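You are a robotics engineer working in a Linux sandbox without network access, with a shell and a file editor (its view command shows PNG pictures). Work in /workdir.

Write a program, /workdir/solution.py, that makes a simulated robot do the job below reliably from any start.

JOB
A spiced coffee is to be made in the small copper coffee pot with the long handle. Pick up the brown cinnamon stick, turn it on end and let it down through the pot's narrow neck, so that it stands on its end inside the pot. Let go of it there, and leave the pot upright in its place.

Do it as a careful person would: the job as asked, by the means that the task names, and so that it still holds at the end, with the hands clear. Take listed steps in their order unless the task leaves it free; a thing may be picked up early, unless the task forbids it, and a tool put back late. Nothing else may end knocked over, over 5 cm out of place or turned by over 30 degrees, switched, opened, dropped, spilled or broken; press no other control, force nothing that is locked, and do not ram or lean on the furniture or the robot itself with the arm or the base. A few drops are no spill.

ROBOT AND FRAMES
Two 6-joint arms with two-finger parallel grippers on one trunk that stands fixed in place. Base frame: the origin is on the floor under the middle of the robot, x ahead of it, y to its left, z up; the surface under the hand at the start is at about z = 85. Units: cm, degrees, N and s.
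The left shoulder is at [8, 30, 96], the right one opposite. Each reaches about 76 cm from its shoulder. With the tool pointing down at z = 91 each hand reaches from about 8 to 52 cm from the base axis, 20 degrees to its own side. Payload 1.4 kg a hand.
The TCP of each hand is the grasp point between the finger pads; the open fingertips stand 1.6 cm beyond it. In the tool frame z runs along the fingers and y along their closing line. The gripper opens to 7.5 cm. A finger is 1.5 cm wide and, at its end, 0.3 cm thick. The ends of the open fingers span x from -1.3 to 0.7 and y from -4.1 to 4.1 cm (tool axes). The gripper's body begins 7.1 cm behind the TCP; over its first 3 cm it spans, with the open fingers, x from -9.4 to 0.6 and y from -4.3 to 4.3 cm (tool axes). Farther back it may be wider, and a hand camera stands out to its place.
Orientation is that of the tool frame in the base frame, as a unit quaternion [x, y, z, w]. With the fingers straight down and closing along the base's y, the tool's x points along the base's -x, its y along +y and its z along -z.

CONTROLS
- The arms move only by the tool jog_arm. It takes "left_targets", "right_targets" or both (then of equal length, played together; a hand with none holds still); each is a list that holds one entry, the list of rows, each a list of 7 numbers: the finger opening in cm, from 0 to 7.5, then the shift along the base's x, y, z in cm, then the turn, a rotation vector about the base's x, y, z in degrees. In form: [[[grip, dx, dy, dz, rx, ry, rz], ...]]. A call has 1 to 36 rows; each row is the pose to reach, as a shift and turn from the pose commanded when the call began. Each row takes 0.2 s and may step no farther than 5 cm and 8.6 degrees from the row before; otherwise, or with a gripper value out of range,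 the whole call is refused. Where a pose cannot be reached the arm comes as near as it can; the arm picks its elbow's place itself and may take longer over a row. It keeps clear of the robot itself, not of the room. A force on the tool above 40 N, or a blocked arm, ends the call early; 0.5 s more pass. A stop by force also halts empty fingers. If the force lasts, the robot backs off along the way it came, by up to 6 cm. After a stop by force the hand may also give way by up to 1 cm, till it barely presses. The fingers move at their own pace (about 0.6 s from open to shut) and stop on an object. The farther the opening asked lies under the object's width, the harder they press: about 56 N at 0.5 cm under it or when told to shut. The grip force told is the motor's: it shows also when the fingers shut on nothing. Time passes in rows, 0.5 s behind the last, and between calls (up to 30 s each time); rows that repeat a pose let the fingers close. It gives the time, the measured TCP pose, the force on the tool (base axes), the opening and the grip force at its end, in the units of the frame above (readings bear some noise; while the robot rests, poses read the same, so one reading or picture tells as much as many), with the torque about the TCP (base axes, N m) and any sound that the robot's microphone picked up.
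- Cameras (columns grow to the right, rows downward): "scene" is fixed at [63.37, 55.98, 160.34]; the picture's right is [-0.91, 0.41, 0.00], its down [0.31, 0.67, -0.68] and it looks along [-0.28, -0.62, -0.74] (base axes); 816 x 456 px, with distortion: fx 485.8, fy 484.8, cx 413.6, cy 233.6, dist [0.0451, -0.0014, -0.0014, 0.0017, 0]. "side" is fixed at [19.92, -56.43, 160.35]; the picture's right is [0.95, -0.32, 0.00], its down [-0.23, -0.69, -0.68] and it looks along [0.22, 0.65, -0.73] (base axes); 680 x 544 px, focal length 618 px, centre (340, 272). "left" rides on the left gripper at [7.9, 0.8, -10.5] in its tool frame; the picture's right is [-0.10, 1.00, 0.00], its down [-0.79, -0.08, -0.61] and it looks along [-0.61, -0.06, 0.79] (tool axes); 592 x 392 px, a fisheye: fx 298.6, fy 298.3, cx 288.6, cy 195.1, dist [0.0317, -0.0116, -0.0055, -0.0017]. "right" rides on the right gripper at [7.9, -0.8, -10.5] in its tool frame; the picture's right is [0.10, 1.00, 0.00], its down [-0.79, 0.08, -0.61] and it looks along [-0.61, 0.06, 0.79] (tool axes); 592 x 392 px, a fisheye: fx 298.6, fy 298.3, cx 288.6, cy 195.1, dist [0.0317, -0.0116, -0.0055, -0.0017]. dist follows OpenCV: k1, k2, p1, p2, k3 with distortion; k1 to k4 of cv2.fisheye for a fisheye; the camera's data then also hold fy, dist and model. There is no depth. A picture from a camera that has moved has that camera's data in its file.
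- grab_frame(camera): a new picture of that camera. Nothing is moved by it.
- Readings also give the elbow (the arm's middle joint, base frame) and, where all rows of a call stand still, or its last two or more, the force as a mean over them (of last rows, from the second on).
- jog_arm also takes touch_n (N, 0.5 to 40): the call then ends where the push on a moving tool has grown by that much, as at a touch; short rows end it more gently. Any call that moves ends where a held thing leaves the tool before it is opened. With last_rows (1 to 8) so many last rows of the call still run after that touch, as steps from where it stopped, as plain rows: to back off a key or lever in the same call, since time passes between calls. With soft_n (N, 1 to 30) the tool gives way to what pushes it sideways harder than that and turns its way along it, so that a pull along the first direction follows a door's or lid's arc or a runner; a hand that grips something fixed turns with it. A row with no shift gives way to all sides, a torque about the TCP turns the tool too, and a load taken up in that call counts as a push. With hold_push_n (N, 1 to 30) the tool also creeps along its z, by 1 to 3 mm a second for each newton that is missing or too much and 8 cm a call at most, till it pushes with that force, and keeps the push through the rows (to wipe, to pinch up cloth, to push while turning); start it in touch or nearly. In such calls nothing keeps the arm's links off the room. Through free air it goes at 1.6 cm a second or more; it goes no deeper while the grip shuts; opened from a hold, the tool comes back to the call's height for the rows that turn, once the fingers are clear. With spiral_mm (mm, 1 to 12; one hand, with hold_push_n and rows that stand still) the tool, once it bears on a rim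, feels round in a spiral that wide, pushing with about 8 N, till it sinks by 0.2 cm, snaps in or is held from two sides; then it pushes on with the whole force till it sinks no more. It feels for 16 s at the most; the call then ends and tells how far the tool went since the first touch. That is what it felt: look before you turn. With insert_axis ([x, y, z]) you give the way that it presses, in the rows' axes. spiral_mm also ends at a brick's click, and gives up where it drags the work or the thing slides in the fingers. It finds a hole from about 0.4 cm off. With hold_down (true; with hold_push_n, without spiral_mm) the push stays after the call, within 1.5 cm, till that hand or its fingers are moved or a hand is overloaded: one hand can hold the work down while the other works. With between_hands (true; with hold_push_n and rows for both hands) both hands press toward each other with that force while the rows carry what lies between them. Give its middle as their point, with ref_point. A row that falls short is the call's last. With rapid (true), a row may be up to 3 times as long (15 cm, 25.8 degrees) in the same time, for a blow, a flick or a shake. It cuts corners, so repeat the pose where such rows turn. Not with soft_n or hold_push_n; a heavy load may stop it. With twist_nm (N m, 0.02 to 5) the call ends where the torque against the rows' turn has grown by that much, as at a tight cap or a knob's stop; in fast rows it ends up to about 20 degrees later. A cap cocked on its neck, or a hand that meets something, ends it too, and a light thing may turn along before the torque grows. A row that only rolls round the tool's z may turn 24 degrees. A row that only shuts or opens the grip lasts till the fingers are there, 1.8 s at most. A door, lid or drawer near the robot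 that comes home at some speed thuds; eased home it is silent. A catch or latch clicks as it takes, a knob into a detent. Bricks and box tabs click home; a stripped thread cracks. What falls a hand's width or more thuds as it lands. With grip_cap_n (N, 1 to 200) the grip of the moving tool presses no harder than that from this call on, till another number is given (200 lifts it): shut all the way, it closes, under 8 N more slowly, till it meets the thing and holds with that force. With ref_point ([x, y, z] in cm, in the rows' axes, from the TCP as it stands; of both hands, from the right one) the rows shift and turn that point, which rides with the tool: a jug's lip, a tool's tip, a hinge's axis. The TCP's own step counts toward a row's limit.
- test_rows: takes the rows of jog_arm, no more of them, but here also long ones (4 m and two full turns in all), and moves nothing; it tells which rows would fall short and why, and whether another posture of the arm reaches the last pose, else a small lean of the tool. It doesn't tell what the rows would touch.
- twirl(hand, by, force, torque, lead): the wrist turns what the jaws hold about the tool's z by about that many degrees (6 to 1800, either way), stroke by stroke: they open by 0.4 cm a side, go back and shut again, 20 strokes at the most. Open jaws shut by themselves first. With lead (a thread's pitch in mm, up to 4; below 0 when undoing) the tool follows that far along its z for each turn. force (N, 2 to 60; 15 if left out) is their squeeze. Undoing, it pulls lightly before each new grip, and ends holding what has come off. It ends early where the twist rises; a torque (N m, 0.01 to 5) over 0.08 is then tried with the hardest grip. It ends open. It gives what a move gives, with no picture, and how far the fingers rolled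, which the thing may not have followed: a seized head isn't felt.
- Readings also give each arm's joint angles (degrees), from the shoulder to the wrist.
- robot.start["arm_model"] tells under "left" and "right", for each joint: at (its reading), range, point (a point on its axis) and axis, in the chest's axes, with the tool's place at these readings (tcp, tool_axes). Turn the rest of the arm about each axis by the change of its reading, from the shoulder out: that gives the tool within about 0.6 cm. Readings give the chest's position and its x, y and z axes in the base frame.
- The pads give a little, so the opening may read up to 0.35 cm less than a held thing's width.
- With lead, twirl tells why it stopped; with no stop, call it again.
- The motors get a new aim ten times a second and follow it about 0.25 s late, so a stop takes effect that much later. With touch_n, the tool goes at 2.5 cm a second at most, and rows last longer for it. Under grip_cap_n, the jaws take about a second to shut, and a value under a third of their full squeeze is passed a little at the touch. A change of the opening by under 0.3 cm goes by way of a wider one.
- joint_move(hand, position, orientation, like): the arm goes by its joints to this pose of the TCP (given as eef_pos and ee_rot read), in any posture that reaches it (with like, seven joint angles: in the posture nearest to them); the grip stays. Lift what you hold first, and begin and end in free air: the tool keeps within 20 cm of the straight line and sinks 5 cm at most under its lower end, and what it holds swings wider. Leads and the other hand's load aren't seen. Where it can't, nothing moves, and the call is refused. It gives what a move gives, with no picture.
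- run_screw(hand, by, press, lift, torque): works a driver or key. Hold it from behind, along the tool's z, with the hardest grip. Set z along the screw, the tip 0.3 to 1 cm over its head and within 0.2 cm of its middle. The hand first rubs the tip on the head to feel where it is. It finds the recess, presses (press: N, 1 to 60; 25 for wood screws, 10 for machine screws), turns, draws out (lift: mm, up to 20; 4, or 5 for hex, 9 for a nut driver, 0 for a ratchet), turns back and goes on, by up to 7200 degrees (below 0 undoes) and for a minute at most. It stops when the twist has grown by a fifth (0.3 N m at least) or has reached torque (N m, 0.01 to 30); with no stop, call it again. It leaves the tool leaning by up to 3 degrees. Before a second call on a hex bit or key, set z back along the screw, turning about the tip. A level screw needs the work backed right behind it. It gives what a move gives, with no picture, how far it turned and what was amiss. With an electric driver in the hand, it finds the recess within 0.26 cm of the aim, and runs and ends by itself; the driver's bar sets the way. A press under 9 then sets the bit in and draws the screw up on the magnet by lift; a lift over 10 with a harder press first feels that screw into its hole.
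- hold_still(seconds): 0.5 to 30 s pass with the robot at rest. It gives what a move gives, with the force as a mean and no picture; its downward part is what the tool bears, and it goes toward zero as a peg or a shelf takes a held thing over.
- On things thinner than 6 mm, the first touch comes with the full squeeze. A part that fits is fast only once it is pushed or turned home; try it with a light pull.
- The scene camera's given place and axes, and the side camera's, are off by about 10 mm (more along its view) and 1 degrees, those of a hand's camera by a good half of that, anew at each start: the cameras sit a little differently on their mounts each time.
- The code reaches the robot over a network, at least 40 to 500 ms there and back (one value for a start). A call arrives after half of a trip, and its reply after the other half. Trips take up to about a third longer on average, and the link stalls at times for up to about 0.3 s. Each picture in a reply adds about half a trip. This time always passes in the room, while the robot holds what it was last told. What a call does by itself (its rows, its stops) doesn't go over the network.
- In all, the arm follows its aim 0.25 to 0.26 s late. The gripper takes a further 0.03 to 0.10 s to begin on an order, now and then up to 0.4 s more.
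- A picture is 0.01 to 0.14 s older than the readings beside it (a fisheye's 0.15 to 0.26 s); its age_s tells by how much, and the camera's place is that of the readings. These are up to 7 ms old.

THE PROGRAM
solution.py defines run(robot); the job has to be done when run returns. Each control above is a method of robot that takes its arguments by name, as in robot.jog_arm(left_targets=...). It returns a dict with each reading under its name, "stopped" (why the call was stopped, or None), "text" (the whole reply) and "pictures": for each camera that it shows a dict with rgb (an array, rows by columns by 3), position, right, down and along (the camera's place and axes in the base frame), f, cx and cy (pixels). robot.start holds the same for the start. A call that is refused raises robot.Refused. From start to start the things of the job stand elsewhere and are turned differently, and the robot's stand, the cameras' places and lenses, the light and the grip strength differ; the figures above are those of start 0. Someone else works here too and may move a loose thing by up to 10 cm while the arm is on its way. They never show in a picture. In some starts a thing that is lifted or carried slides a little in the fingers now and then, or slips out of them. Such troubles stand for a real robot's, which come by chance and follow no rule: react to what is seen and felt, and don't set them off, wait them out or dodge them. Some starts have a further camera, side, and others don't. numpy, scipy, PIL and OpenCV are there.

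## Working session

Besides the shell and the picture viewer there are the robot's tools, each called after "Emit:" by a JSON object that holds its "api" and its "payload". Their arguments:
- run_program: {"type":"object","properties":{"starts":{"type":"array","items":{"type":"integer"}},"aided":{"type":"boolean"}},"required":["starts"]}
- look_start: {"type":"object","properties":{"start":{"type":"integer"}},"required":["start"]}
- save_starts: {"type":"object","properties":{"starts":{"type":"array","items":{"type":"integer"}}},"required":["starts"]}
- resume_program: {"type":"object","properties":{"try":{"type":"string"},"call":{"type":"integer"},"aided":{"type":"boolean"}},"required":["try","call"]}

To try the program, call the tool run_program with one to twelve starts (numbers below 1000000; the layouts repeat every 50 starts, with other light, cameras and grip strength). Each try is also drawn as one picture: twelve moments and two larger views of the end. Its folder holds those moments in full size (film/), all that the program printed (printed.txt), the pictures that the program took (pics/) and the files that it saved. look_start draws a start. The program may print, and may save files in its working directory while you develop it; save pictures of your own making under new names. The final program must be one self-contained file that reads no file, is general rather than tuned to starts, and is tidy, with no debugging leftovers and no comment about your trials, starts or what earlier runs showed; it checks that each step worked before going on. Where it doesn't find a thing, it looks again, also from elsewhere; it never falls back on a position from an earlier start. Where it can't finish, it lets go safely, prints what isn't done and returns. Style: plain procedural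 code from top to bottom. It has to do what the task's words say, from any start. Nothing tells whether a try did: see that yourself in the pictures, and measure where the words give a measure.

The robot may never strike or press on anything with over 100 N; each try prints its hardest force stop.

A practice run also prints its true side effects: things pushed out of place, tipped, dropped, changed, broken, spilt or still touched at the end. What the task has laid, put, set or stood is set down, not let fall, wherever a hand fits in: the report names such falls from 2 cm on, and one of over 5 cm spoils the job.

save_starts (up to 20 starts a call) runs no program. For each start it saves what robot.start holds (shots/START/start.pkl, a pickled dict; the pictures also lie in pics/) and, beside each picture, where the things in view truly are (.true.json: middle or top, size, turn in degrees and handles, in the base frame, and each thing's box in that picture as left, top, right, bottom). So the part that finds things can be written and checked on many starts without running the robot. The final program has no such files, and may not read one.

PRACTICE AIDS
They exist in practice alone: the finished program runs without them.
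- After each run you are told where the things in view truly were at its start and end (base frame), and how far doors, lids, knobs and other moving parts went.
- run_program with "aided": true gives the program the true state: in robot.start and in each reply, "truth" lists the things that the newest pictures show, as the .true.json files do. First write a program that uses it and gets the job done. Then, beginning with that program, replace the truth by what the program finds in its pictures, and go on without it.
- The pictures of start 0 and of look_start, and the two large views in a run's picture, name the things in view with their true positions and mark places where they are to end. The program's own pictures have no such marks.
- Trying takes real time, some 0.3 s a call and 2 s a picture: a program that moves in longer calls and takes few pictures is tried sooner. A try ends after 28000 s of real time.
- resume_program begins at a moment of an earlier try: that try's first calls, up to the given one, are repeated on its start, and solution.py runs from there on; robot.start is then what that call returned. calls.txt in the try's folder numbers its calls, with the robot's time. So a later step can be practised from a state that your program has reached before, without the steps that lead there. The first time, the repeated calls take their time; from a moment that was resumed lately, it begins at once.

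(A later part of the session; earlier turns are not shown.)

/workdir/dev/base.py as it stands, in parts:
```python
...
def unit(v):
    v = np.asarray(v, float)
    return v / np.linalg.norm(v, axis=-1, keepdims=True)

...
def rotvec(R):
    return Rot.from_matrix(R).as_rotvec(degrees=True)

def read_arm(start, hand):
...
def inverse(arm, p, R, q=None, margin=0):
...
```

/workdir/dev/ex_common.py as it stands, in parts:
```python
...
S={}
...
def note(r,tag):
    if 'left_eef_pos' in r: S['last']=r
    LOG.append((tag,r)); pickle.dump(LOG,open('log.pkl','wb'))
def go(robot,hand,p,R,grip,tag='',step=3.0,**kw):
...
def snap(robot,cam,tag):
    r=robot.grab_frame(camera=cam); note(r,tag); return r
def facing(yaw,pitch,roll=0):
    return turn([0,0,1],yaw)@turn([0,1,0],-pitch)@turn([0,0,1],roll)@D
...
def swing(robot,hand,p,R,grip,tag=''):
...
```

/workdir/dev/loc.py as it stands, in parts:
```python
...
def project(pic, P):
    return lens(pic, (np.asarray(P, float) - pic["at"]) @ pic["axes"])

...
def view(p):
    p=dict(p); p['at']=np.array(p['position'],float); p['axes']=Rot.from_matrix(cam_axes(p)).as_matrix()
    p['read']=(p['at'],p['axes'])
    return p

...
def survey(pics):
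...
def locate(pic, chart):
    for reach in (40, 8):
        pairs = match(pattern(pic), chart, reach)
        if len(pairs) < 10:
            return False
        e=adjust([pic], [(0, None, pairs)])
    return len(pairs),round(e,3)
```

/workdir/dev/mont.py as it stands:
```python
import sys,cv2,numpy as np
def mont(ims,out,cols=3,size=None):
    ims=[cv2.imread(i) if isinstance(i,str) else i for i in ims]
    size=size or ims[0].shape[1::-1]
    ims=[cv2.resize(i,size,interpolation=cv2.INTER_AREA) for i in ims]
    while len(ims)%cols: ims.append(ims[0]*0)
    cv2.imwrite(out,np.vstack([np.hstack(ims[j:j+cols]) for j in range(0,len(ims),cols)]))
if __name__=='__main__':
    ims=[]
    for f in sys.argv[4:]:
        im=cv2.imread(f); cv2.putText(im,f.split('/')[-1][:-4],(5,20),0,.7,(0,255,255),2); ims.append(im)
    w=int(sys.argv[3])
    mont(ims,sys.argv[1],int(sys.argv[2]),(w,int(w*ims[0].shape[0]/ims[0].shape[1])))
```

Emit:
{"api": "run_program", "payload": {"starts": [6], "aided": true}}

```text
start 6: the program ran to its end; ended at 26 s after 20 calls; force stops 0; side effects: none; picture: runs/004_start6/film.png
truly, at the start (base frame, cm): cinnamon stick middle [58.9, 24.8, 85.6], turned -55.0 degrees; copper coffee pot middle [58.6, -19.8, 90.4], turned 116.0 degrees; crockery cupboard left drawer middle [68.1, -34.7, 72.1], slid to 0.0 (shut 0.0, open 35.9); cutlery chest top drawer middle [67.5, 13.3, 72.0], slid to 0.0 (shut 0.0, open 35.9); brass mortar middle [77.0, 30.0, 89.6], turned -180.0 degrees; coffee cup middle [74.2, -17.0, 87.5], turned -180.0 degrees; wick snuffer middle [76.5, -45.1, 86.2], turned 10.0 degrees; spirit burner middle [78.2, -37.0, 89.7], turned -90.0 degrees; brass pestle middle [79.7, 11.0, 86.7], turned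 -90.0 degrees
truly, at the end (base frame, cm): cinnamon stick middle [58.9, 24.8, 85.6], turned -55.0 degrees; copper coffee pot middle [58.6, -19.8, 90.4], turned 116.0 degrees; coffee cup middle [74.2, -17.0, 87.5], turned -180.0 degrees; cutlery chest top drawer middle [67.5, 13.3, 72.0], slid to 0.0 (shut 0.0, open 35.9); spirit burner middle [78.2, -37.0, 89.7], turned -90.0 degrees; crockery cupboard left drawer middle [68.1, -34.7, 72.1], slid to 0.0 (shut 0.0, open 35.9); wick snuffer middle [76.5, -45.1, 86.2], turned 10.0 degrees; brass pestle middle [79.7, 11.0, 86.7], turned -90.0 degrees; brass mortar middle [77.0, 30.0, 89.6], turned -180.0 degrees
truly, parts that move: crockery cupboard left drawer slides from 0 (shut) to 359 (open) mm: 0 at the start, 0 to 0 on the way, 0 at the end; cutlery chest top drawer slides from 0 (shut) to 359 (open) mm: 0 at the start, 0 to 0 on the way, 0 at the end; cutlery chest second drawer slides from 0 (shut) to 359 (open) mm: 0 at the start, 0 to 0 on the way, 0 at the end
up left t 1.9 err [-0.01  0.07 -0.37] [ 0.3  0.5 -0.3] F [3.3, -0.6, -0.3] w 7.5 q [0.1, 23.7, 0.0, 72.2, 84.6, 90.3, -0.2] None []
no ik look
up right t 4.0 err [-0.02  0.21 -0.52] [0.3 1.  0.2] F [-0.1, 0.1, -1.8] w 7.5 q [0.2, 24.1, 0.0, 72.1, 84.8, 89.7, -0.1] None []
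no ik look
 right t 7.9 err [-0.42 -0.56  0.69] [-0.2 -0.6 -0.9] F [-5.4, -0.6, -2.9] None []
 right t 10.2 err [ 0.59 -0.02 -0.37] [-0.1 -0.5  1. ] F [5.5, -0.5, 3.1] None []
 right t 12.6 err [-0.06  0.13 -0.09] [ 0.   0.4 -0.1] F [3.7, -0.6, -1.2] None []
 right t 15.5 err [-0.13 -0.12  0.18] [ 0.1 -0.5 -0.8] F [-4.5, -1.1, -3.2] None []
no ik 
 left t 19.4 err [0.06 0.18 0.78] [-0.2 -0.2  0.4] F [0.1, 0.5, 1.5] None []
 left t 21.0 err [ 0.04 -0.18 -0.92] [ 0.5  0.9 -0.3] F [4.9, 0.0, 1.1] None []
no ik 
 left t 24.9 err [-0.12 -0.02  0.17] [-0.3 -0.3 -0.5] F [3.3, -0.7, 1.4] None []
```

```bash
cd /workdir; cat > dev/t2.py <<'E'
exec(open('dev/base.py').read()+open('dev/loc.py').read()+open('dev/ex_common.py').read())
s=pickle.load(open('shots/6/start.pkl','rb'))
arm=read_arm(s,'left')
for pi in (0,10,20,30,40,50,60):
    print(pi,[(z,(lambda a:(min(a),max(a)) if a else None)([r for r in range(20,76,2) if inverse(arm,np.array([6+r,30,z*1.]),facing(0,pi),None,3) is not None])) for z in (90,95,100,105,110,115,120,125)])
E
python3 dev/t2.py; python3 dev/mont.py pics/a.png 3 592 $(ls runs/004_start6/pics/*.png | grep -v -e scene -e side -e /000_ | tail -7 | head -3)
```

```text
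0 [(90, (20, 44)), (95, (20, 40)), (100, (20, 32)), (105, None), (110, None), (115, None), (120, None), (125, None)]
10 [(90, (20, 50)), (95, (20, 46)), (100, (20, 42)), (105, (20, 32)), (110, None), (115, None), (120, None), (125, None)]
20 [(90, (20, 54)), (95, (20, 52)), (100, (20, 48)), (105, (20, 44)), (110, (24, 32)), (115, None), (120, None), (125, None)]
30 [(90, (20, 58)), (95, (20, 56)), (100, (20, 54)), (105, (20, 50)), (110, (20, 44)), (115, (28, 32)), (120, None), (125, None)]
40 [(90, (20, 62)), (95, (20, 60)), (100, (20, 58)), (105, (20, 54)), (110, (20, 50)), (115, (20, 46)), (120, (28, 32)), (125, None)]
50 [(90, (20, 66)), (95, (20, 66)), (100, (20, 62)), (105, (20, 60)), (110, (20, 56)), (115, (20, 52)), (120, (20, 46)), (125, (28, 32))]
60 [(90, (20, 70)), (95, (20, 70)), (100, (20, 68)), (105, (20, 64)), (110, (20, 62)), (115, (20, 58)), (120, (20, 52)), (125, (20, 46))]
```

View /workdir/pics/a.png

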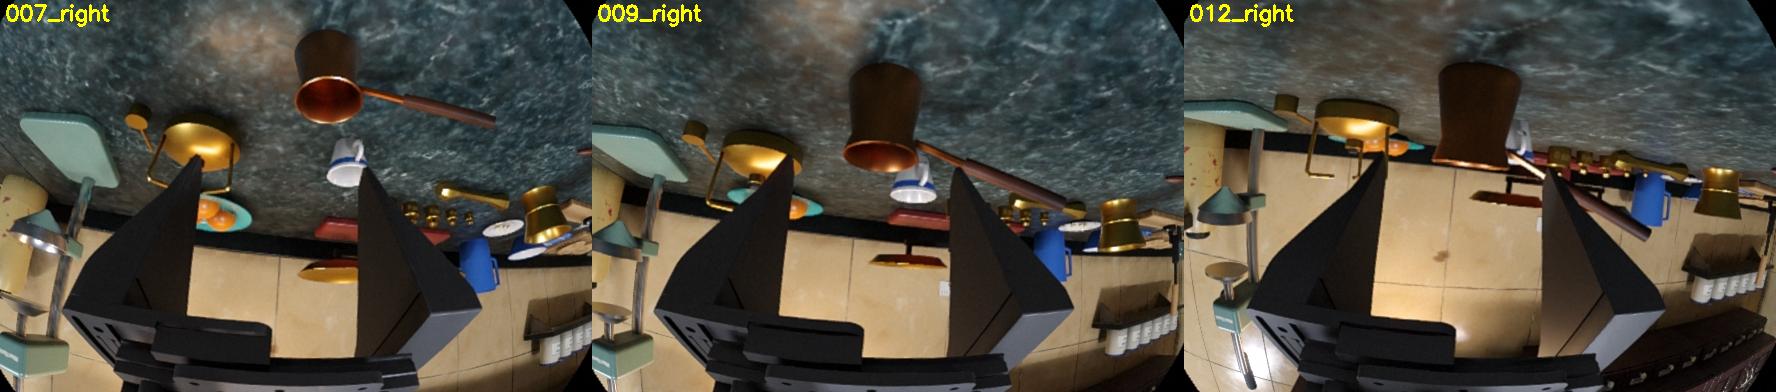

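```bash
cd /workdir; cat dev/base.py dev/ex_common.py > solution.py; cat >> solution.py <<'E'
def run(robot):
    note(robot.start,'start')
    for h,s in (('left',1),('right',-1)):
        go(robot,h,[38,30*s,100],D,7.5,'up')
        swing(robot,h,[38,19*s,112],facing(-19*s,30),7.5,'look')
    for c in ('left','right','scene'): snap(robot,c,'look')
    swing(robot,'right',[44,-15,92],facing(0,0),1.2)
    swing(robot,'left',[47,-2,96],facing(-80,50),7.5);snap(robot,'left','hand');snap(robot,'right','hand')
    swing(robot,'left',[47,-5,92],facing(-85,55),7.5);snap(robot,'left','hand')
    swing(robot,'left',[38,-5,93],facing(-50,50),7.5);snap(robot,'left','hand');snap(robot,'scene','hand')
    swing(robot,'left',[47,-5,92],facing(-85,55),7.5)
    go(robot,'right',[45,-15,88],facing(0,0),2.5)
    for tn in (3,6):
      go(robot,'right',[45,-15,85],facing(0,0),2.5,'touch',step=.3,touch_n=tn);snap(robot,'left','touch');snap(robot,'right','touch')
      print(S['last']['text'])
      go(robot,'right',[45,-15,89],facing(0,0),2.5,'back')
E
cat > dev/t1.py <<'E'
import sys; sys.path.insert(0,'dev')
exec(open('dev/base.py').read()+open('dev/loc.py').read())
from mont import mont
import pickle,time
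L=pickle.load(open('runs/004_start6/log.pkl','rb'))
pics=[view(p) for t,r in L for c,p in r['pictures'].items()]
print(list(enumerate([t+c for t,r in L for c in r['pictures']])))
ch=survey([pics[i] for i in (6,3,4,5,7)])
for i,p in enumerate(pics):
    ok=locate(p,ch)
    print(i,ok,(p['at']-p['read'][0]).round(2),rotvec(p['axes']@p['read'][1].T).round(2))
def section(p,o,a,b,ra,rb,s=40,gam=.5):
    A,B=np.meshgrid(np.arange(ra[0],ra[1],1/s),np.arange(rb[1],rb[0],-1/s))
    u=project(p,o+A[...,None]*a+B[...,None]*b).astype(np.float32)
    im=cv2.remap(p['rgb'],u,None,cv2.INTER_CUBIC)[...,::-1]; im=np.ascontiguousarray((255*(im/255)**gam).astype(np.uint8))
    for x in range(ra[0],ra[1]):
        for y in range(rb[0],rb[1]): cv2.circle(im,((x-ra[0])*s,(rb[1]-y)*s),3 if x%5==0 and y%5==0 else 1,(0,255,0) if x*y else (0,0,255),-1)
    return im
out=[]
c=np.array([60.8,-24.4,85])
for i in (9,):
    d=unit((c-pics[i]['at'])*[1,1,0]); out.append(section(pics[i],c,np.cross(d,[0,0,1]),np.array([0,0,1.]),(-14,5),(-1,12)))
for i in (7,8,5): out.append(section(pics[i],c+[0,0,7.5],np.array([0,-1.,0]),np.array([1,0,0.]),(-14,5),(-7,6)))
mont(out,'pics/a.png',2)
E
python3 dev/t1.py
```

```text
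[(0, 'startscene'), (1, 'startright'), (2, 'startleft'), (3, 'startside'), (4, 'lookleft'), (5, 'lookright'), (6, 'lookscene'), (7, 'potright'), (8, 'potright'), (9, 'potright'), (10, 'handleft'), (11, 'handright'), (12, 'handleft'), (13, 'handleft'), (14, 'handscene')]
[(1, 0, 201), (2, 0, 140), (2, 1, 181), (3, 0, 166), (3, 1, 185), (3, 2, 122), (4, 0, 214), (4, 1, 257), (4, 2, 163), (4, 3, 139)] 0.0326631303847929
[(1, 0, 200), (2, 0, 133), (2, 1, 175), (3, 0, 167), (3, 1, 193), (3, 2, 158), (4, 0, 207), (4, 1, 260), (4, 2, 175), (4, 3, 147)] 0.025009956201652334
0 (195, np.float64(0.025)) [ 0.26  2.25 -0.15] [-1.05 -0.52  0.14]
1 (172, np.float64(0.027)) [ 0.08 -0.24 -0.77] [ 0.96 -1.22  2.66]
2 (158, np.float64(0.023)) [-0.14 -0.49  0.81] [ 0.    1.12 -2.63]
3 (258, np.float64(0.014)) [-0.06  0.3  -0.91] [-0.42  0.27  0.  ]
4 (242, np.float64(0.009)) [-0.21 -0.51  0.64] [-0.    0.97 -2.7 ]
5 (231, np.float64(0.013)) [ 0.06 -0.21 -0.96] [ 1.02 -1.26  2.7 ]
6 (207, np.float64(0.025)) [ 0.22  2.25 -0.15] [-1.05 -0.53  0.13]
7 (260, np.float64(0.01)) [ 0.07 -0.4  -0.51] [-0.32 -0.98  2.57]
8 (252, np.float64(0.019)) [ 0.14 -0.39 -0.23] [-0.76 -0.99  2.58]
9 (224, np.float64(0.022)) [ 0.1  -0.41  0.2 ] [-1.64 -1.01  2.22]
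10 (220, np.float64(0.032)) [-0.07 -0.04  0.01] [ 0.76 -0.43 -1.56]
11 (257, np.float64(0.017)) [ 0.15 -0.21 -0.48] [-0.19 -1.1   2.61]
12 (225, np.float64(0.031)) [-0.06 -0.04 -0.  ] [ 0.74 -0.46 -1.56]
13 (233, np.float64(0.034)) [-0.17  0.32  0.01] [ 2.44 -0.32 -1.58]
14 (190, np.float64(0.029)) [ 0.22  2.28 -0.12] [-1.06 -0.53  0.13]
```

View /workdir/pics/a.png

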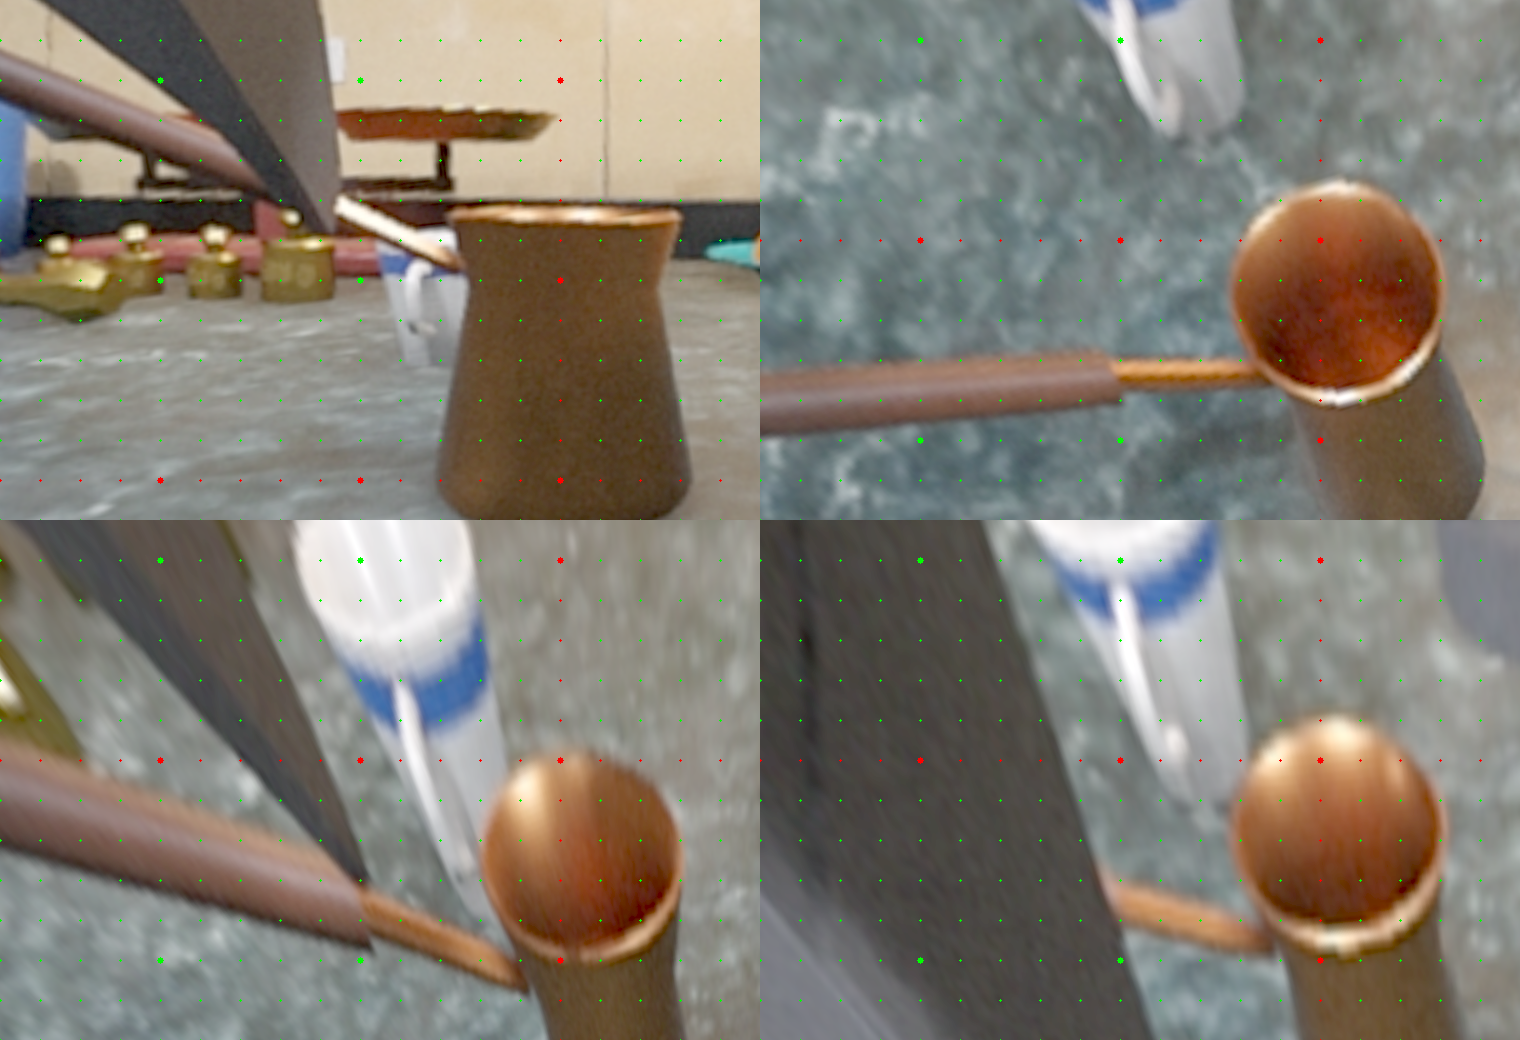

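Emit:
{"api": "run_program", "payload": {"starts": [6], "aided": true}}

```text
start 6: the program ran to its end; ended at 35 s after 26 calls; force stops 0; side effects: none; picture: runs/005_start6/film.png
truly, at the start (base frame, cm): cinnamon stick middle [58.9, 24.8, 85.6], turned -55.0 degrees; copper coffee pot middle [58.6, -19.8, 90.4], turned 116.0 degrees; crockery cupboard left drawer middle [68.1, -34.7, 72.1], slid to 0.0 (shut 0.0, open 35.9); cutlery chest top drawer middle [67.5, 13.3, 72.0], slid to 0.0 (shut 0.0, open 35.9); brass mortar middle [77.0, 30.0, 89.6], turned -180.0 degrees; coffee cup middle [74.2, -17.0, 87.5], turned -180.0 degrees; wick snuffer middle [76.5, -45.1, 86.2], turned 10.0 degrees; spirit burner middle [78.2, -37.0, 89.7], turned -90.0 degrees; brass pestle middle [79.7, 11.0, 86.7], turned -90.0 degrees
truly, at the end (base frame, cm): cinnamon stick middle [58.9, 24.8, 85.6], turned -55.0 degrees; copper coffee pot middle [58.6, -19.8, 90.4], turned 116.0 degrees; coffee cup middle [74.2, -17.0, 87.5], turned -180.0 degrees; brass pestle middle [79.7, 11.0, 86.7], turned -90.0 degrees; spirit burner middle [78.2, -37.0, 89.7], turned -90.0 degrees; wick snuffer middle [76.5, -45.1, 86.2], turned 10.0 degrees; brass weight middle [90.0, -3.0, 87.9], turned -90.0 degrees; brass weight middle [90.0, 2.5, 87.1], turned -90.0 degrees; cutlery chest second drawer middle [67.4, 13.3, 56.2], slid to 0.0 (shut 0.0, open 35.9)
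truly, parts that move: crockery cupboard left drawer slides from 0 (shut) to 359 (open) mm: 0 at the start, 0 to 0 on the way, 0 at the end; cutlery chest top drawer slides from 0 (shut) to 359 (open) mm: 0 at the start, 0 to 0 on the way, 0 at the end; cutlery chest second drawer slides from 0 (shut) to 359 (open) mm: 0 at the start, 0 to 0 on the way, 0 at the end
e force on the tool changed by as much as was asked; the commanded pose now lies on the row's line, as far along as the tool got []
time: 28.0
left_eef_pos: [46.9, -5.1, 92.84]
left_ee_rot: [0.595, 0.652, -0.31, 0.352]
left_force: [0.3, 0.4, 0.9]
left_ft_torque: [0.0, -0.02, -0.01]
left_width: 7.5
left_finger_force: 0.0
left_joint angles: [31.1, 34.4, 0.0, 84.3, 19.4, 48.7, -37.3]
left_elbow: [20.5, 21.3, 117.79]
right_eef_pos: [45.13, -14.87, 88.03]
right_ee_rot: [0.002, 1.0, -0.001, -0.002]
right_force: [-4.9, -0.9, -0.8]
right_ft_torque: [-0.04, -0.04, -0.02]
right_width: 2.51
right_finger_force: 0.1
right_joint angles: [19.2, 46.1, 0.0, 62.7, 71.4, 90.1, 19.4]
right_elbow: [25.89, -23.11, 114.29]
right joints allow a turn about the tool's z of: [100.0, -60.0]
chest position: [0.0, 0.02, 96.01]
chest axes: [[1.0, 0.0, 0.0], [0.0, 1.0, 0.0], [0.0, 0.0, 1.0]]
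stopped in row 3 (right hand): the force on the tool changed by as much as was asked; the commanded pose now lies on the row's line, as far along as the tool got
back right t 30.4 err [-0.08  0.   -0.5 ] [-0.3  0.7 -0.3] F [3.1, 1.3, -0.8] w 2.51 q [19.1, 46.1, 0.0, 61.9, 72.8, 90.1, 19.4] None []
touch right t 32.5 err [0.11 0.06 2.68] [0.  0.1 0. ] F [1.7, 0.3, -0.9] w 2.51 q [19.1, 46.1, 0.0, 63.6, 70.4, 90.0, 19.0] stopped in row 6 (right hand): the force on the tool changed by as much as was asked; the commanded pose now lies on the row's line, as far along as the tool got []
time: 32.5
left_eef_pos: [46.88, -5.12, 92.84]
left_ee_rot: [0.595, 0.652, -0.31, 0.352]
left_force: [-1.0, -0.3, -0.1]
left_ft_torque: [-0.03, -0.01, -0.03]
left_width: 7.5
left_finger_force: 0.0
left_joint angles: [31.1, 34.4, 0.0, 84.3, 19.4, 48.7, -37.3]
left_elbow: [20.5, 21.3, 117.79]
right_eef_pos: [45.11, -14.94, 87.68]
right_ee_rot: [0.0, 1.0, 0.0, -0.001]
right_force: [1.7, 0.3, -0.9]
right_ft_torque: [-0.03, 0.02, 0.01]
right_width: 2.51
right_finger_force: 0.1
right_joint angles: [19.1, 46.1, 0.0, 63.6, 70.4, 90.0, 19.0]
right_elbow: [25.89, -23.11, 114.29]
right joints allow a turn about the tool's z of: [100.0, -60.0]
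chest position: [0.0, 0.02, 96.01]
chest axes: [[1.0, 0.0, 0.0], [0.0, 1.0, 0.0], [0.0, 0.0, 1.0]]
stopped in row 6 (right hand): the force on the tool changed by as much as was asked; the commanded pose now lies on the row's line, as far along as the tool got
back right t 34.8 err [-0.16 -0.05 -0.71] [-0.3  0.8  0. ] F [-0.2, 0.4, -1.9] w 2.51 q [19.1, 46.0, 0.0, 62.6, 72.3, 90.0, 19.0] None []
```

```bash
cd /workdir; cat > dev/tools.py <<'E'
import sys; sys.path.insert(0,'dev')
from mont import mont
import pickle,time,json,glob
np.set_printoptions(precision=2,suppress=True,linewidth=200)
def section(p,o,a,b,ra,rb,s=40,gam=.5):
    A,B=np.meshgrid(np.arange(ra[0],ra[1],1/s),np.arange(rb[1],rb[0],-1/s))
    u=project(p,o+A[...,None]*a+B[...,None]*b).astype(np.float32)
    im=cv2.remap(p['rgb'],u,None,cv2.INTER_CUBIC)[...,::-1]; im=np.ascontiguousarray((255*(im/255)**gam).astype(np.uint8))
    for x in range(ra[0],ra[1]):
        for y in range(rb[0],rb[1]): cv2.circle(im,((x-ra[0])*s,(rb[1]-y)*s),3 if x%5==0 and y%5==0 else 1,(0,255,0) if x*y else (0,0,255),-1)
    return im
def truth_of(i):
    th={}
    for f in glob.glob(f'shots/{i%50}/pics/*.true.json'):
        for t in json.load(open(f))['things']: th[t['name']]=t
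    return th
E
cat > dev/t1.py <<'E'
exec(open('dev/base.py').read()+open('dev/loc.py').read()+open('dev/tools.py').read())
L=pickle.load(open('runs/005_start6/log.pkl','rb'))
pics=[view(p) for t,r in L for c,p in r['pictures'].items()]
print(list(enumerate([t+c for t,r in L for c in r['pictures']])))
ch=survey([pics[i] for i in (6,3,4,5)])
for i,p in enumerate(pics):
    ok=locate(p,ch)
s=L[0][1];h='right'
c=view(s['pictures'][h]); R0=Rot.from_quat(s[h+'_ee_rot']).as_matrix(); co=R0.T@(c['at']-s[h+'_eef_pos']); cR=R0.T@c['axes']
R=pics[8]['axes']@cR.T;o=pics[8]['at']-R@co;print(o)
out=[section(pics[i],o+R[:,1]*.75,R[:,0],-R[:,2],(-12,13),(-3,16),s=32,gam=.4) for i in (7,9)]
out+=[pics[i]['rgb'][...,::-1] for i in (4,5)]
mont(out,'pics/a.png',2)
E
python3 dev/t1.py
```

```text
[(0, 'startscene'), (1, 'startright'), (2, 'startleft'), (3, 'startside'), (4, 'lookleft'), (5, 'lookright'), (6, 'lookscene'), (7, 'handleft'), (8, 'handright'), (9, 'handleft'), (10, 'handleft'), (11, 'handscene'), (12, 'touchleft'), (13, 'touchright'), (14, 'touchleft'), (15, 'touchright')]
[(1, 0, 194), (2, 0, 192), (2, 1, 242), (3, 0, 170), (3, 1, 250), (3, 2, 199)] 0.035075816261097036
[(1, 0, 188), (2, 0, 203), (2, 1, 254), (3, 0, 179), (3, 1, 256), (3, 2, 253)] 0.025618047751317975
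[ 44.04 -15.15  92.01]
```

View /workdir/pics/a.png

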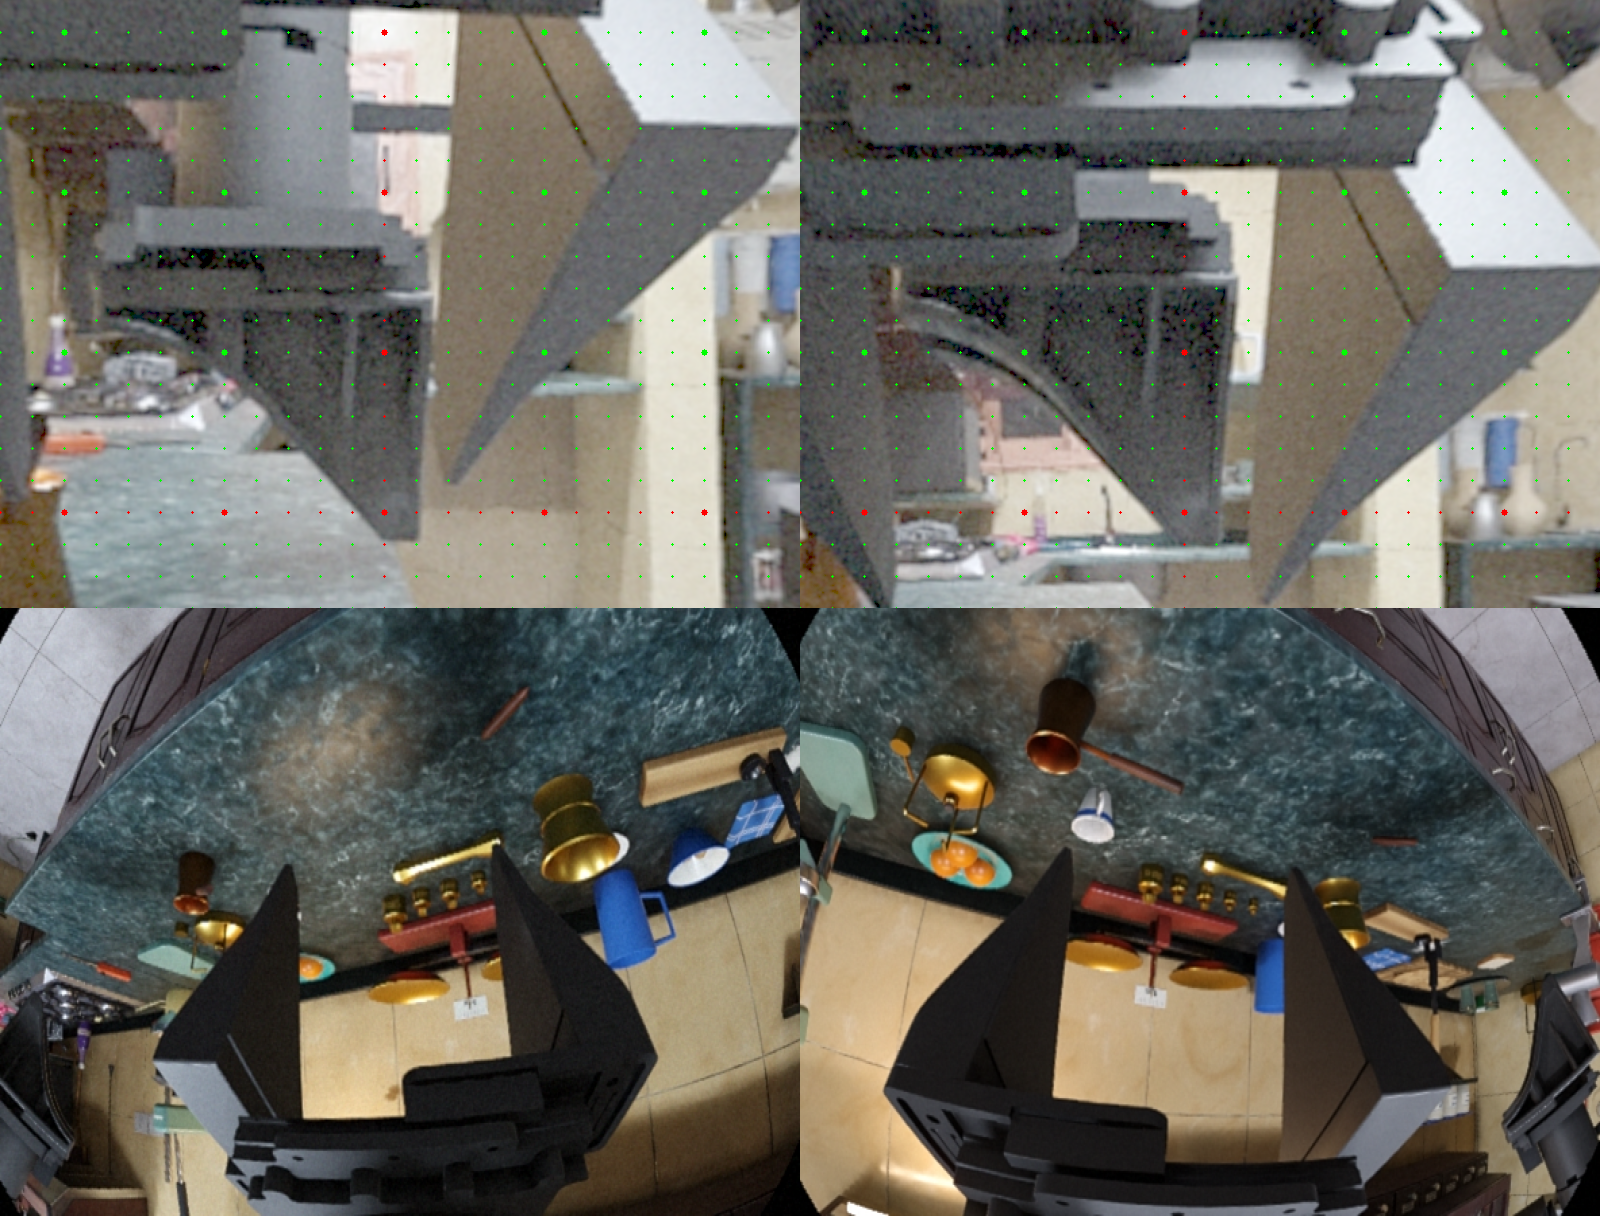

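```bash
cd /workdir; cat dev/base.py dev/ex_common.py > solution.py; cat >> solution.py <<'E'
def print(*a): open('dbg.txt','a').write(' '.join(map(str,a))+'\n')
def run(robot):
    note(robot.start,'start')
    for h,s in (('left',1),('right',-1)):
        go(robot,h,[39,30*s,100],D,7.5,'up')
        swing(robot,h,[34,27*s,112],facing(-10*s,60),7.5,'wall'); snap(robot,h,'wall')
        swing(robot,h,[38,17*s,106],facing(-22*s,18),7.5,'near'); snap(robot,h,'near')
        swing(robot,h,[32,30*s,110],facing(-35*s,32),7.5,'park')
    for c in robot.start['pictures']: snap(robot,c,'park')
E
```

```text
(no output)
```

Emit:
{"api": "run_program", "payload": {"starts": [51,54,58,61,68,71,73,76], "aided": true}}

```text
start 51: the program ran to its end; ended at 19 s after 16 calls; force stops 0; side effects: none; picture: runs/006_start51/film.png
truly, at the start (base frame, cm): cinnamon stick middle [69.2, 3.7, 85.6], turned -171.0 degrees; copper coffee pot middle [59.6, -23.8, 90.4], turned 161.0 degrees; crockery cupboard left drawer middle [68.1, -34.7, 72.1], slid to 0.0 (shut 0.0, open 35.9); cutlery chest top drawer middle [67.5, 13.3, 72.0], slid to 0.0 (shut 0.0, open 35.9); brass mortar middle [77.0, 30.0, 89.6], turned -180.0 degrees; coffee cup middle [74.2, -17.0, 87.5], turned -180.0 degrees; wick snuffer middle [76.5, -45.1, 86.2], turned 10.0 degrees; spirit burner middle [78.2, -37.0, 89.7], turned -90.0 degrees; brass pestle middle [79.7, 11.0, 86.7], turned -90.0 degrees
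truly, at the end (base frame, cm): cinnamon stick middle [69.2, 3.7, 85.6], turned -171.0 degrees; copper coffee pot middle [59.6, -23.8, 90.4], turned 161.0 degrees
truly, parts that move: crockery cupboard left drawer slides from 0 (shut) to 359 (open) mm: 0 at the start, 0 to 0 on the way, 0 at the end; cutlery chest top drawer slides from 0 (shut) to 359 (open) mm: 0 at the start, 0 to 0 on the way, 0 at the end

start 54: the program ran to its end; ended at 20 s after 16 calls; force stops 0; side effects: none; picture: runs/006_start54/film.png
truly, at the start (base frame, cm): cinnamon stick middle [66.5, 4.6, 85.6], turned -140.0 degrees; copper coffee pot middle [60.2, -24.0, 90.4], turned -72.0 degrees; crockery cupboard left drawer middle [68.1, -34.7, 72.1], slid to 0.0 (shut 0.0, open 35.9); cutlery chest top drawer middle [67.5, 13.3, 72.0], slid to 0.0 (shut 0.0, open 35.9); coffee cup middle [74.2, -17.0, 87.5], turned -180.0 degrees; brass mortar middle [77.0, 30.0, 89.6], turned -180.0 degrees; wick snuffer middle [76.5, -45.1, 86.2], turned 10.0 degrees; spirit burner middle [78.2, -37.0, 89.7], turned -90.0 degrees; brass pestle middle [79.7, 11.0, 86.7], turned -90.0 degrees
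truly, at the end (base frame, cm): cinnamon stick middle [66.5, 4.6, 85.6], turned -140.0 degrees; copper coffee pot middle [60.2, -24.0, 90.4], turned -72.0 degrees
truly, parts that move: crockery cupboard left drawer slides from 0 (shut) to 359 (open) mm: 0 at the start, 0 to 0 on the way, 0 at the end; cutlery chest top drawer slides from 0 (shut) to 359 (open) mm: 0 at the start, 0 to 0 on the way, 0 at the end

start 58: the program ran to its end; ended at 22 s after 16 calls; force stops 0; side effects: none; picture: runs/006_start58/film.png
truly, at the start (base frame, cm): cinnamon stick middle [48.5, 21.8, 85.6], turned 170.0 degrees; copper coffee pot middle [54.4, 3.9, 90.4], turned 109.0 degrees; brass mortar middle [72.0, 30.0, 89.6], turned -180.0 degrees; coffee cup middle [69.2, -17.0, 87.5], turned -180.0 degrees; wick snuffer middle [71.5, -45.1, 86.2], turned 10.0 degrees; spirit burner middle [73.2, -37.0, 89.7], turned -90.0 degrees; brass pestle middle [74.7, 11.0, 86.7], turned -90.0 degrees; nut cracker middle [73.0, 55.0, 88.4], turned -90.0 degrees; cutlery chest second drawer middle [62.4, 13.3, 56.2], slid to 0.0 (shut 0.0, open 35.9)
truly, at the end (base frame, cm): cinnamon stick middle [48.5, 21.8, 85.6], turned 170.0 degrees; copper coffee pot middle [54.4, 3.9, 90.4], turned 109.0 degrees
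truly, parts that move: cutlery chest second drawer slides from 0 (shut) to 359 (open) mm: 0 at the start, 0 to 0 on the way, 0 at the end; crockery cupboard left drawer slides from 0 (shut) to 359 (open) mm: 0 at the start, 0 to 0 on the way, 0 at the end; cutlery chest top drawer slides from 0 (shut) to 359 (open) mm: 0 at the start, 0 to 0 on the way, 0 at the end

start 61: the program ran to its end; ended at 23 s after 16 calls; force stops 0; side effects: none; picture: runs/006_start61/film.png
truly, at the start (base frame, cm): cinnamon stick middle [60.7, -5.4, 85.6], turned 132.0 degrees; copper coffee pot middle [49.1, -16.7, 90.4], turned 0.0 degrees; coffee cup middle [64.2, -22.0, 87.5], turned -180.0 degrees; brass mortar middle [67.0, 25.0, 89.6], turned -180.0 degrees; spirit burner middle [68.2, -42.0, 89.7], turned -90.0 degrees; wick snuffer middle [66.5, -50.1, 86.2], turned 10.0 degrees; nut cracker middle [68.0, 50.0, 88.4], turned -90.0 degrees; brass pestle middle [69.7, 6.0, 86.7], turned -90.0 degrees; cutlery chest second drawer middle [57.4, 8.3, 56.2], slid to 0.0 (shut 0.0, open 35.9); cracker lever middle [68.0, 59.1, 101.8], turned to -80.0 degrees (shut -80.0, open 0.0); brass weight middle [80.0, 14.0, 86.3], turned -90.0 degrees; saucer middle [83.0, 30.0, 85.8], turned -180.0 degrees; garlic clove middle [83.0, 29.9, 86.1], turned 180.0 degrees; garlic clove middle [83.0, 28.1, 86.1], turned 180.0 degrees; garlic clove middle [83.0, 31.7, 86.1], turned 180.0 degrees
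truly, at the end (base frame, cm): cinnamon stick middle [60.7, -5.4, 85.6], turned 132.0 degrees; copper coffee pot middle [49.1, -16.7, 90.4], turned 0.0 degrees; coffee cup middle [64.2, -22.0, 87.5], turned -180.0 degrees; brass mortar middle [67.0, 25.0, 89.6], turned -180.0 degrees; spirit burner middle [68.2, -42.0, 89.7], turned -90.0 degrees
truly, parts that move: cutlery chest second drawer slides from 0 (shut) to 359 (open) mm: 0 at the start, 0 to 0 on the way, 0 at the end; cracker lever turns from -80 (shut) to 0 (open) degrees: -80 at the start, -80 to -80 on the way, -80 at the end

start 68: the program ran to its end; ended at 25 s after 16 calls; force stops 0; side effects: none; picture: runs/006_start68/film.png
truly, at the start (base frame, cm): cinnamon stick middle [54.3, -7.6, 85.6], turned 89.0 degrees; copper coffee pot middle [47.6, -32.4, 90.4], turned -121.0 degrees; brass mortar middle [67.0, 25.0, 89.6], turned -180.0 degrees; cutlery chest top drawer middle [57.5, 8.3, 72.0], slid to 0.0 (shut 0.0, open 35.9); crockery cupboard left drawer middle [58.1, -39.7, 72.1], slid to 0.0 (shut 0.0, open 35.9); coffee cup middle [64.2, -22.0, 87.5], turned -180.0 degrees; nut cracker middle [68.0, 50.0, 88.4], turned -90.0 degrees; brass pestle middle [69.7, 6.0, 86.7], turned -90.0 degrees; spirit burner middle [68.2, -42.0, 89.7], turned -90.0 degrees; wick snuffer middle [66.5, -50.1, 86.2], turned 10.0 degrees; vegetable cupboard right drawer middle [58.1, 56.3, 61.6], slid to 0.0 (shut 0.0, open 35.9); cutlery chest second drawer middle [57.4, 8.3, 56.2], slid to 0.0 (shut 0.0, open 35.9); cracker lever middle [68.0, 59.1, 101.8], turned to -80.0 degrees (shut -80.0, open 0.0); saucer middle [83.0, 30.0, 85.8], turned -180.0 degrees; brass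 weight middle [80.0, 14.0, 86.3], turned -90.0 degrees; garlic clove middle [83.0, 29.9, 86.1], turned 180.0 degrees
truly, at the end (base frame, cm): cinnamon stick middle [54.3, -7.6, 85.6], turned 89.0 degrees; copper coffee pot middle [47.6, -32.4, 90.4], turned -121.0 degrees; coffee cup middle [64.2, -22.0, 87.5], turned -180.0 degrees; brass mortar middle [67.0, 25.0, 89.6], turned -180.0 degrees; spirit burner middle [68.2, -42.0, 89.7], turned -90.0 degrees; wick snuffer middle [66.5, -50.1, 86.2], turned 10.0 degrees
truly, parts that move: cutlery chest top drawer slides from 0 (shut) to 359 (open) mm: 0 at the start, 0 to 0 on the way, 0 at the end; crockery cupboard left drawer slides from 0 (shut) to 359 (open) mm: 0 at the start, 0 to 0 on the way, 0 at the end; vegetable cupboard right drawer slides from 0 (shut) to 359 (open) mm: 0 at the start, 0 to 0 on the way, 0 at the end; cutlery chest second drawer slides from 0 (shut) to 359 (open) mm: 0 at the start, 0 to 0 on the way, 0 at the end; cracker lever turns from -80 (shut) to 0 (open) degrees: -80 at the start, -80 to -80 on the way, -80 at the end

start 71: the program ran to its end; ended at 20 s after 16 calls; force stops 0; side effects: none; picture: runs/006_start71/film.png
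truly, at the start (base frame, cm): cinnamon stick middle [62.8, 12.2, 85.6], turned 162.0 degrees; copper coffee pot middle [62.1, -2.9, 90.4], turned 110.0 degrees
truly, at the end (base frame, cm): cinnamon stick middle [62.8, 12.2, 85.6], turned 162.0 degrees; copper coffee pot middle [62.1, -2.9, 90.4], turned 110.0 degrees

start 73: the program ran to its end; ended at 21 s after 16 calls; force stops 0; side effects: none; picture: runs/006_start73/film.png
truly, at the start (base frame, cm): cinnamon stick middle [63.1, 25.4, 85.6], turned 74.0 degrees; copper coffee pot middle [52.3, -3.6, 90.4], turned 162.0 degrees; wick snuffer middle [71.5, -40.1, 86.2], turned 10.0 degrees; brass mortar middle [72.0, 35.0, 89.6], turned -180.0 degrees; spirit burner middle [73.2, -32.0, 89.7], turned -90.0 degrees; coffee cup middle [69.2, -12.0, 87.5], turned -180.0 degrees; brass pestle middle [74.7, 16.0, 86.7], turned -90.0 degrees; cutlery chest second drawer middle [62.4, 18.3, 56.2], slid to 0.0 (shut 0.0, open 35.9)
truly, at the end (base frame, cm): cinnamon stick middle [63.1, 25.4, 85.6], turned 74.0 degrees; copper coffee pot middle [52.3, -3.6, 90.4], turned 162.0 degrees
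truly, parts that move: cutlery chest second drawer slides from 0 (shut) to 359 (open) mm: 0 at the start, 0 to 0 on the way, 0 at the end; crockery cupboard left drawer slides from 0 (shut) to 359 (open) mm: 0 at the start, 0 to 0 on the way, 0 at the end; crockery cupboard right drawer slides from 0 (shut) to 359 (open) mm: 0 at the start, 0 to 0 on the way, 0 at the end; cutlery chest top drawer slides from 0 (shut) to 359 (open) mm: 0 at the start, 0 to 0 on the way, 0 at the end

start 76: the program ran to its end; ended at 20 s after 16 calls; force stops 0; side effects: none; picture: runs/006_start76/film.png
truly, at the start (base frame, cm): cinnamon stick middle [47.9, 1.9, 85.6], turned -76.0 degrees; copper coffee pot middle [38.2, -13.9, 90.4], turned 137.0 degrees; wick snuffer middle [66.5, -40.1, 86.2], turned 10.0 degrees; brass mortar middle [67.0, 35.0, 89.6], turned -180.0 degrees; spirit burner middle [68.2, -32.0, 89.7], turned -90.0 degrees; coffee cup middle [64.2, -12.0, 87.5], turned -180.0 degrees; brass pestle middle [69.7, 16.0, 86.7], turned -90.0 degrees; brass weight middle [80.0, 24.0, 86.3], turned -90.0 degrees; brass weight middle [80.0, 18.5, 86.7], turned -90.0 degrees; nut cracker middle [68.0, 60.0, 88.4], turned -90.0 degrees; brass weight middle [80.0, 13.0, 87.1], turned -90.0 degrees; garlic clove middle [83.0, 38.1, 86.1], turned 180.0 degrees; saucer middle [83.0, 40.0, 85.8], turned -180.0 degrees; garlic clove middle [83.0, 39.9, 86.1], turned 180.0 degrees
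truly, at the end (base frame, cm): cinnamon stick middle [47.9, 1.9, 85.6], turned -76.0 degrees; copper coffee pot middle [38.2, -13.9, 90.4], turned 137.0 degrees; brass mortar middle [67.0, 35.0, 89.6], turned -180.0 degrees; wick snuffer middle [66.5, -40.1, 86.2], turned 10.0 degrees; spirit burner middle [68.2, -32.0, 89.7], turned -90.0 degrees; coffee cup middle [64.2, -12.0, 87.5], turned -180.0 degrees
```

```bash
cd /workdir; cut -c1-110 runs/006_start51/dbg.txt; python3 dev/mont.py pics/a.png 3 520 $(ls runs/006_start{76,58}/pics/*.png | grep -v -e scene -e side -e /000_)
```

```text
up left t 1.8 err [ 0.08 -0.03 -0.4 ] [ 0.5  0.5 -0.3] F [-1.5, 1.1, -1.9] w 7.49 q [0.3, 23.9, 0.0, 72.0, 84.
wall left t 4.6 err [-0.06  0.08  0.56] [-0.6 -0.3 -0.1] F [-0.2, 0.8, 2.9] None []
near left t 6.9 err [-0.2   0.04 -0.13] [-0.3 -0.3 -0.1] F [-3.5, 2.9, -2.7] None []
park left t 9.0 err [0.4  0.   0.22] [ 0.4 -0.1  0.2] F [1.1, -0.3, 2.1] None []
up right t 10.8 err [-0.09 -0.12 -0.14] [0.  0.3 0. ] F [-2.3, -0.8, -1.5] w 7.49 q [-0.2, 23.4, 0.0, 72.1, 84
wall right t 13.6 err [0.08 0.04 0.28] [ 0.1  0.1 -0.7] F [1.2, -0.6, 2.3] None []
near right t 16.1 err [-0.24  0.17 -0.19] [ 0.7 -0.5  0.5] F [-4.3, -2.1, -4.0] None []
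park right t 18.3 err [ 0.18 -0.02  0.08] [-0.6  0.3 -0.3] F [0.8, -0.1, 1.4] None []
```

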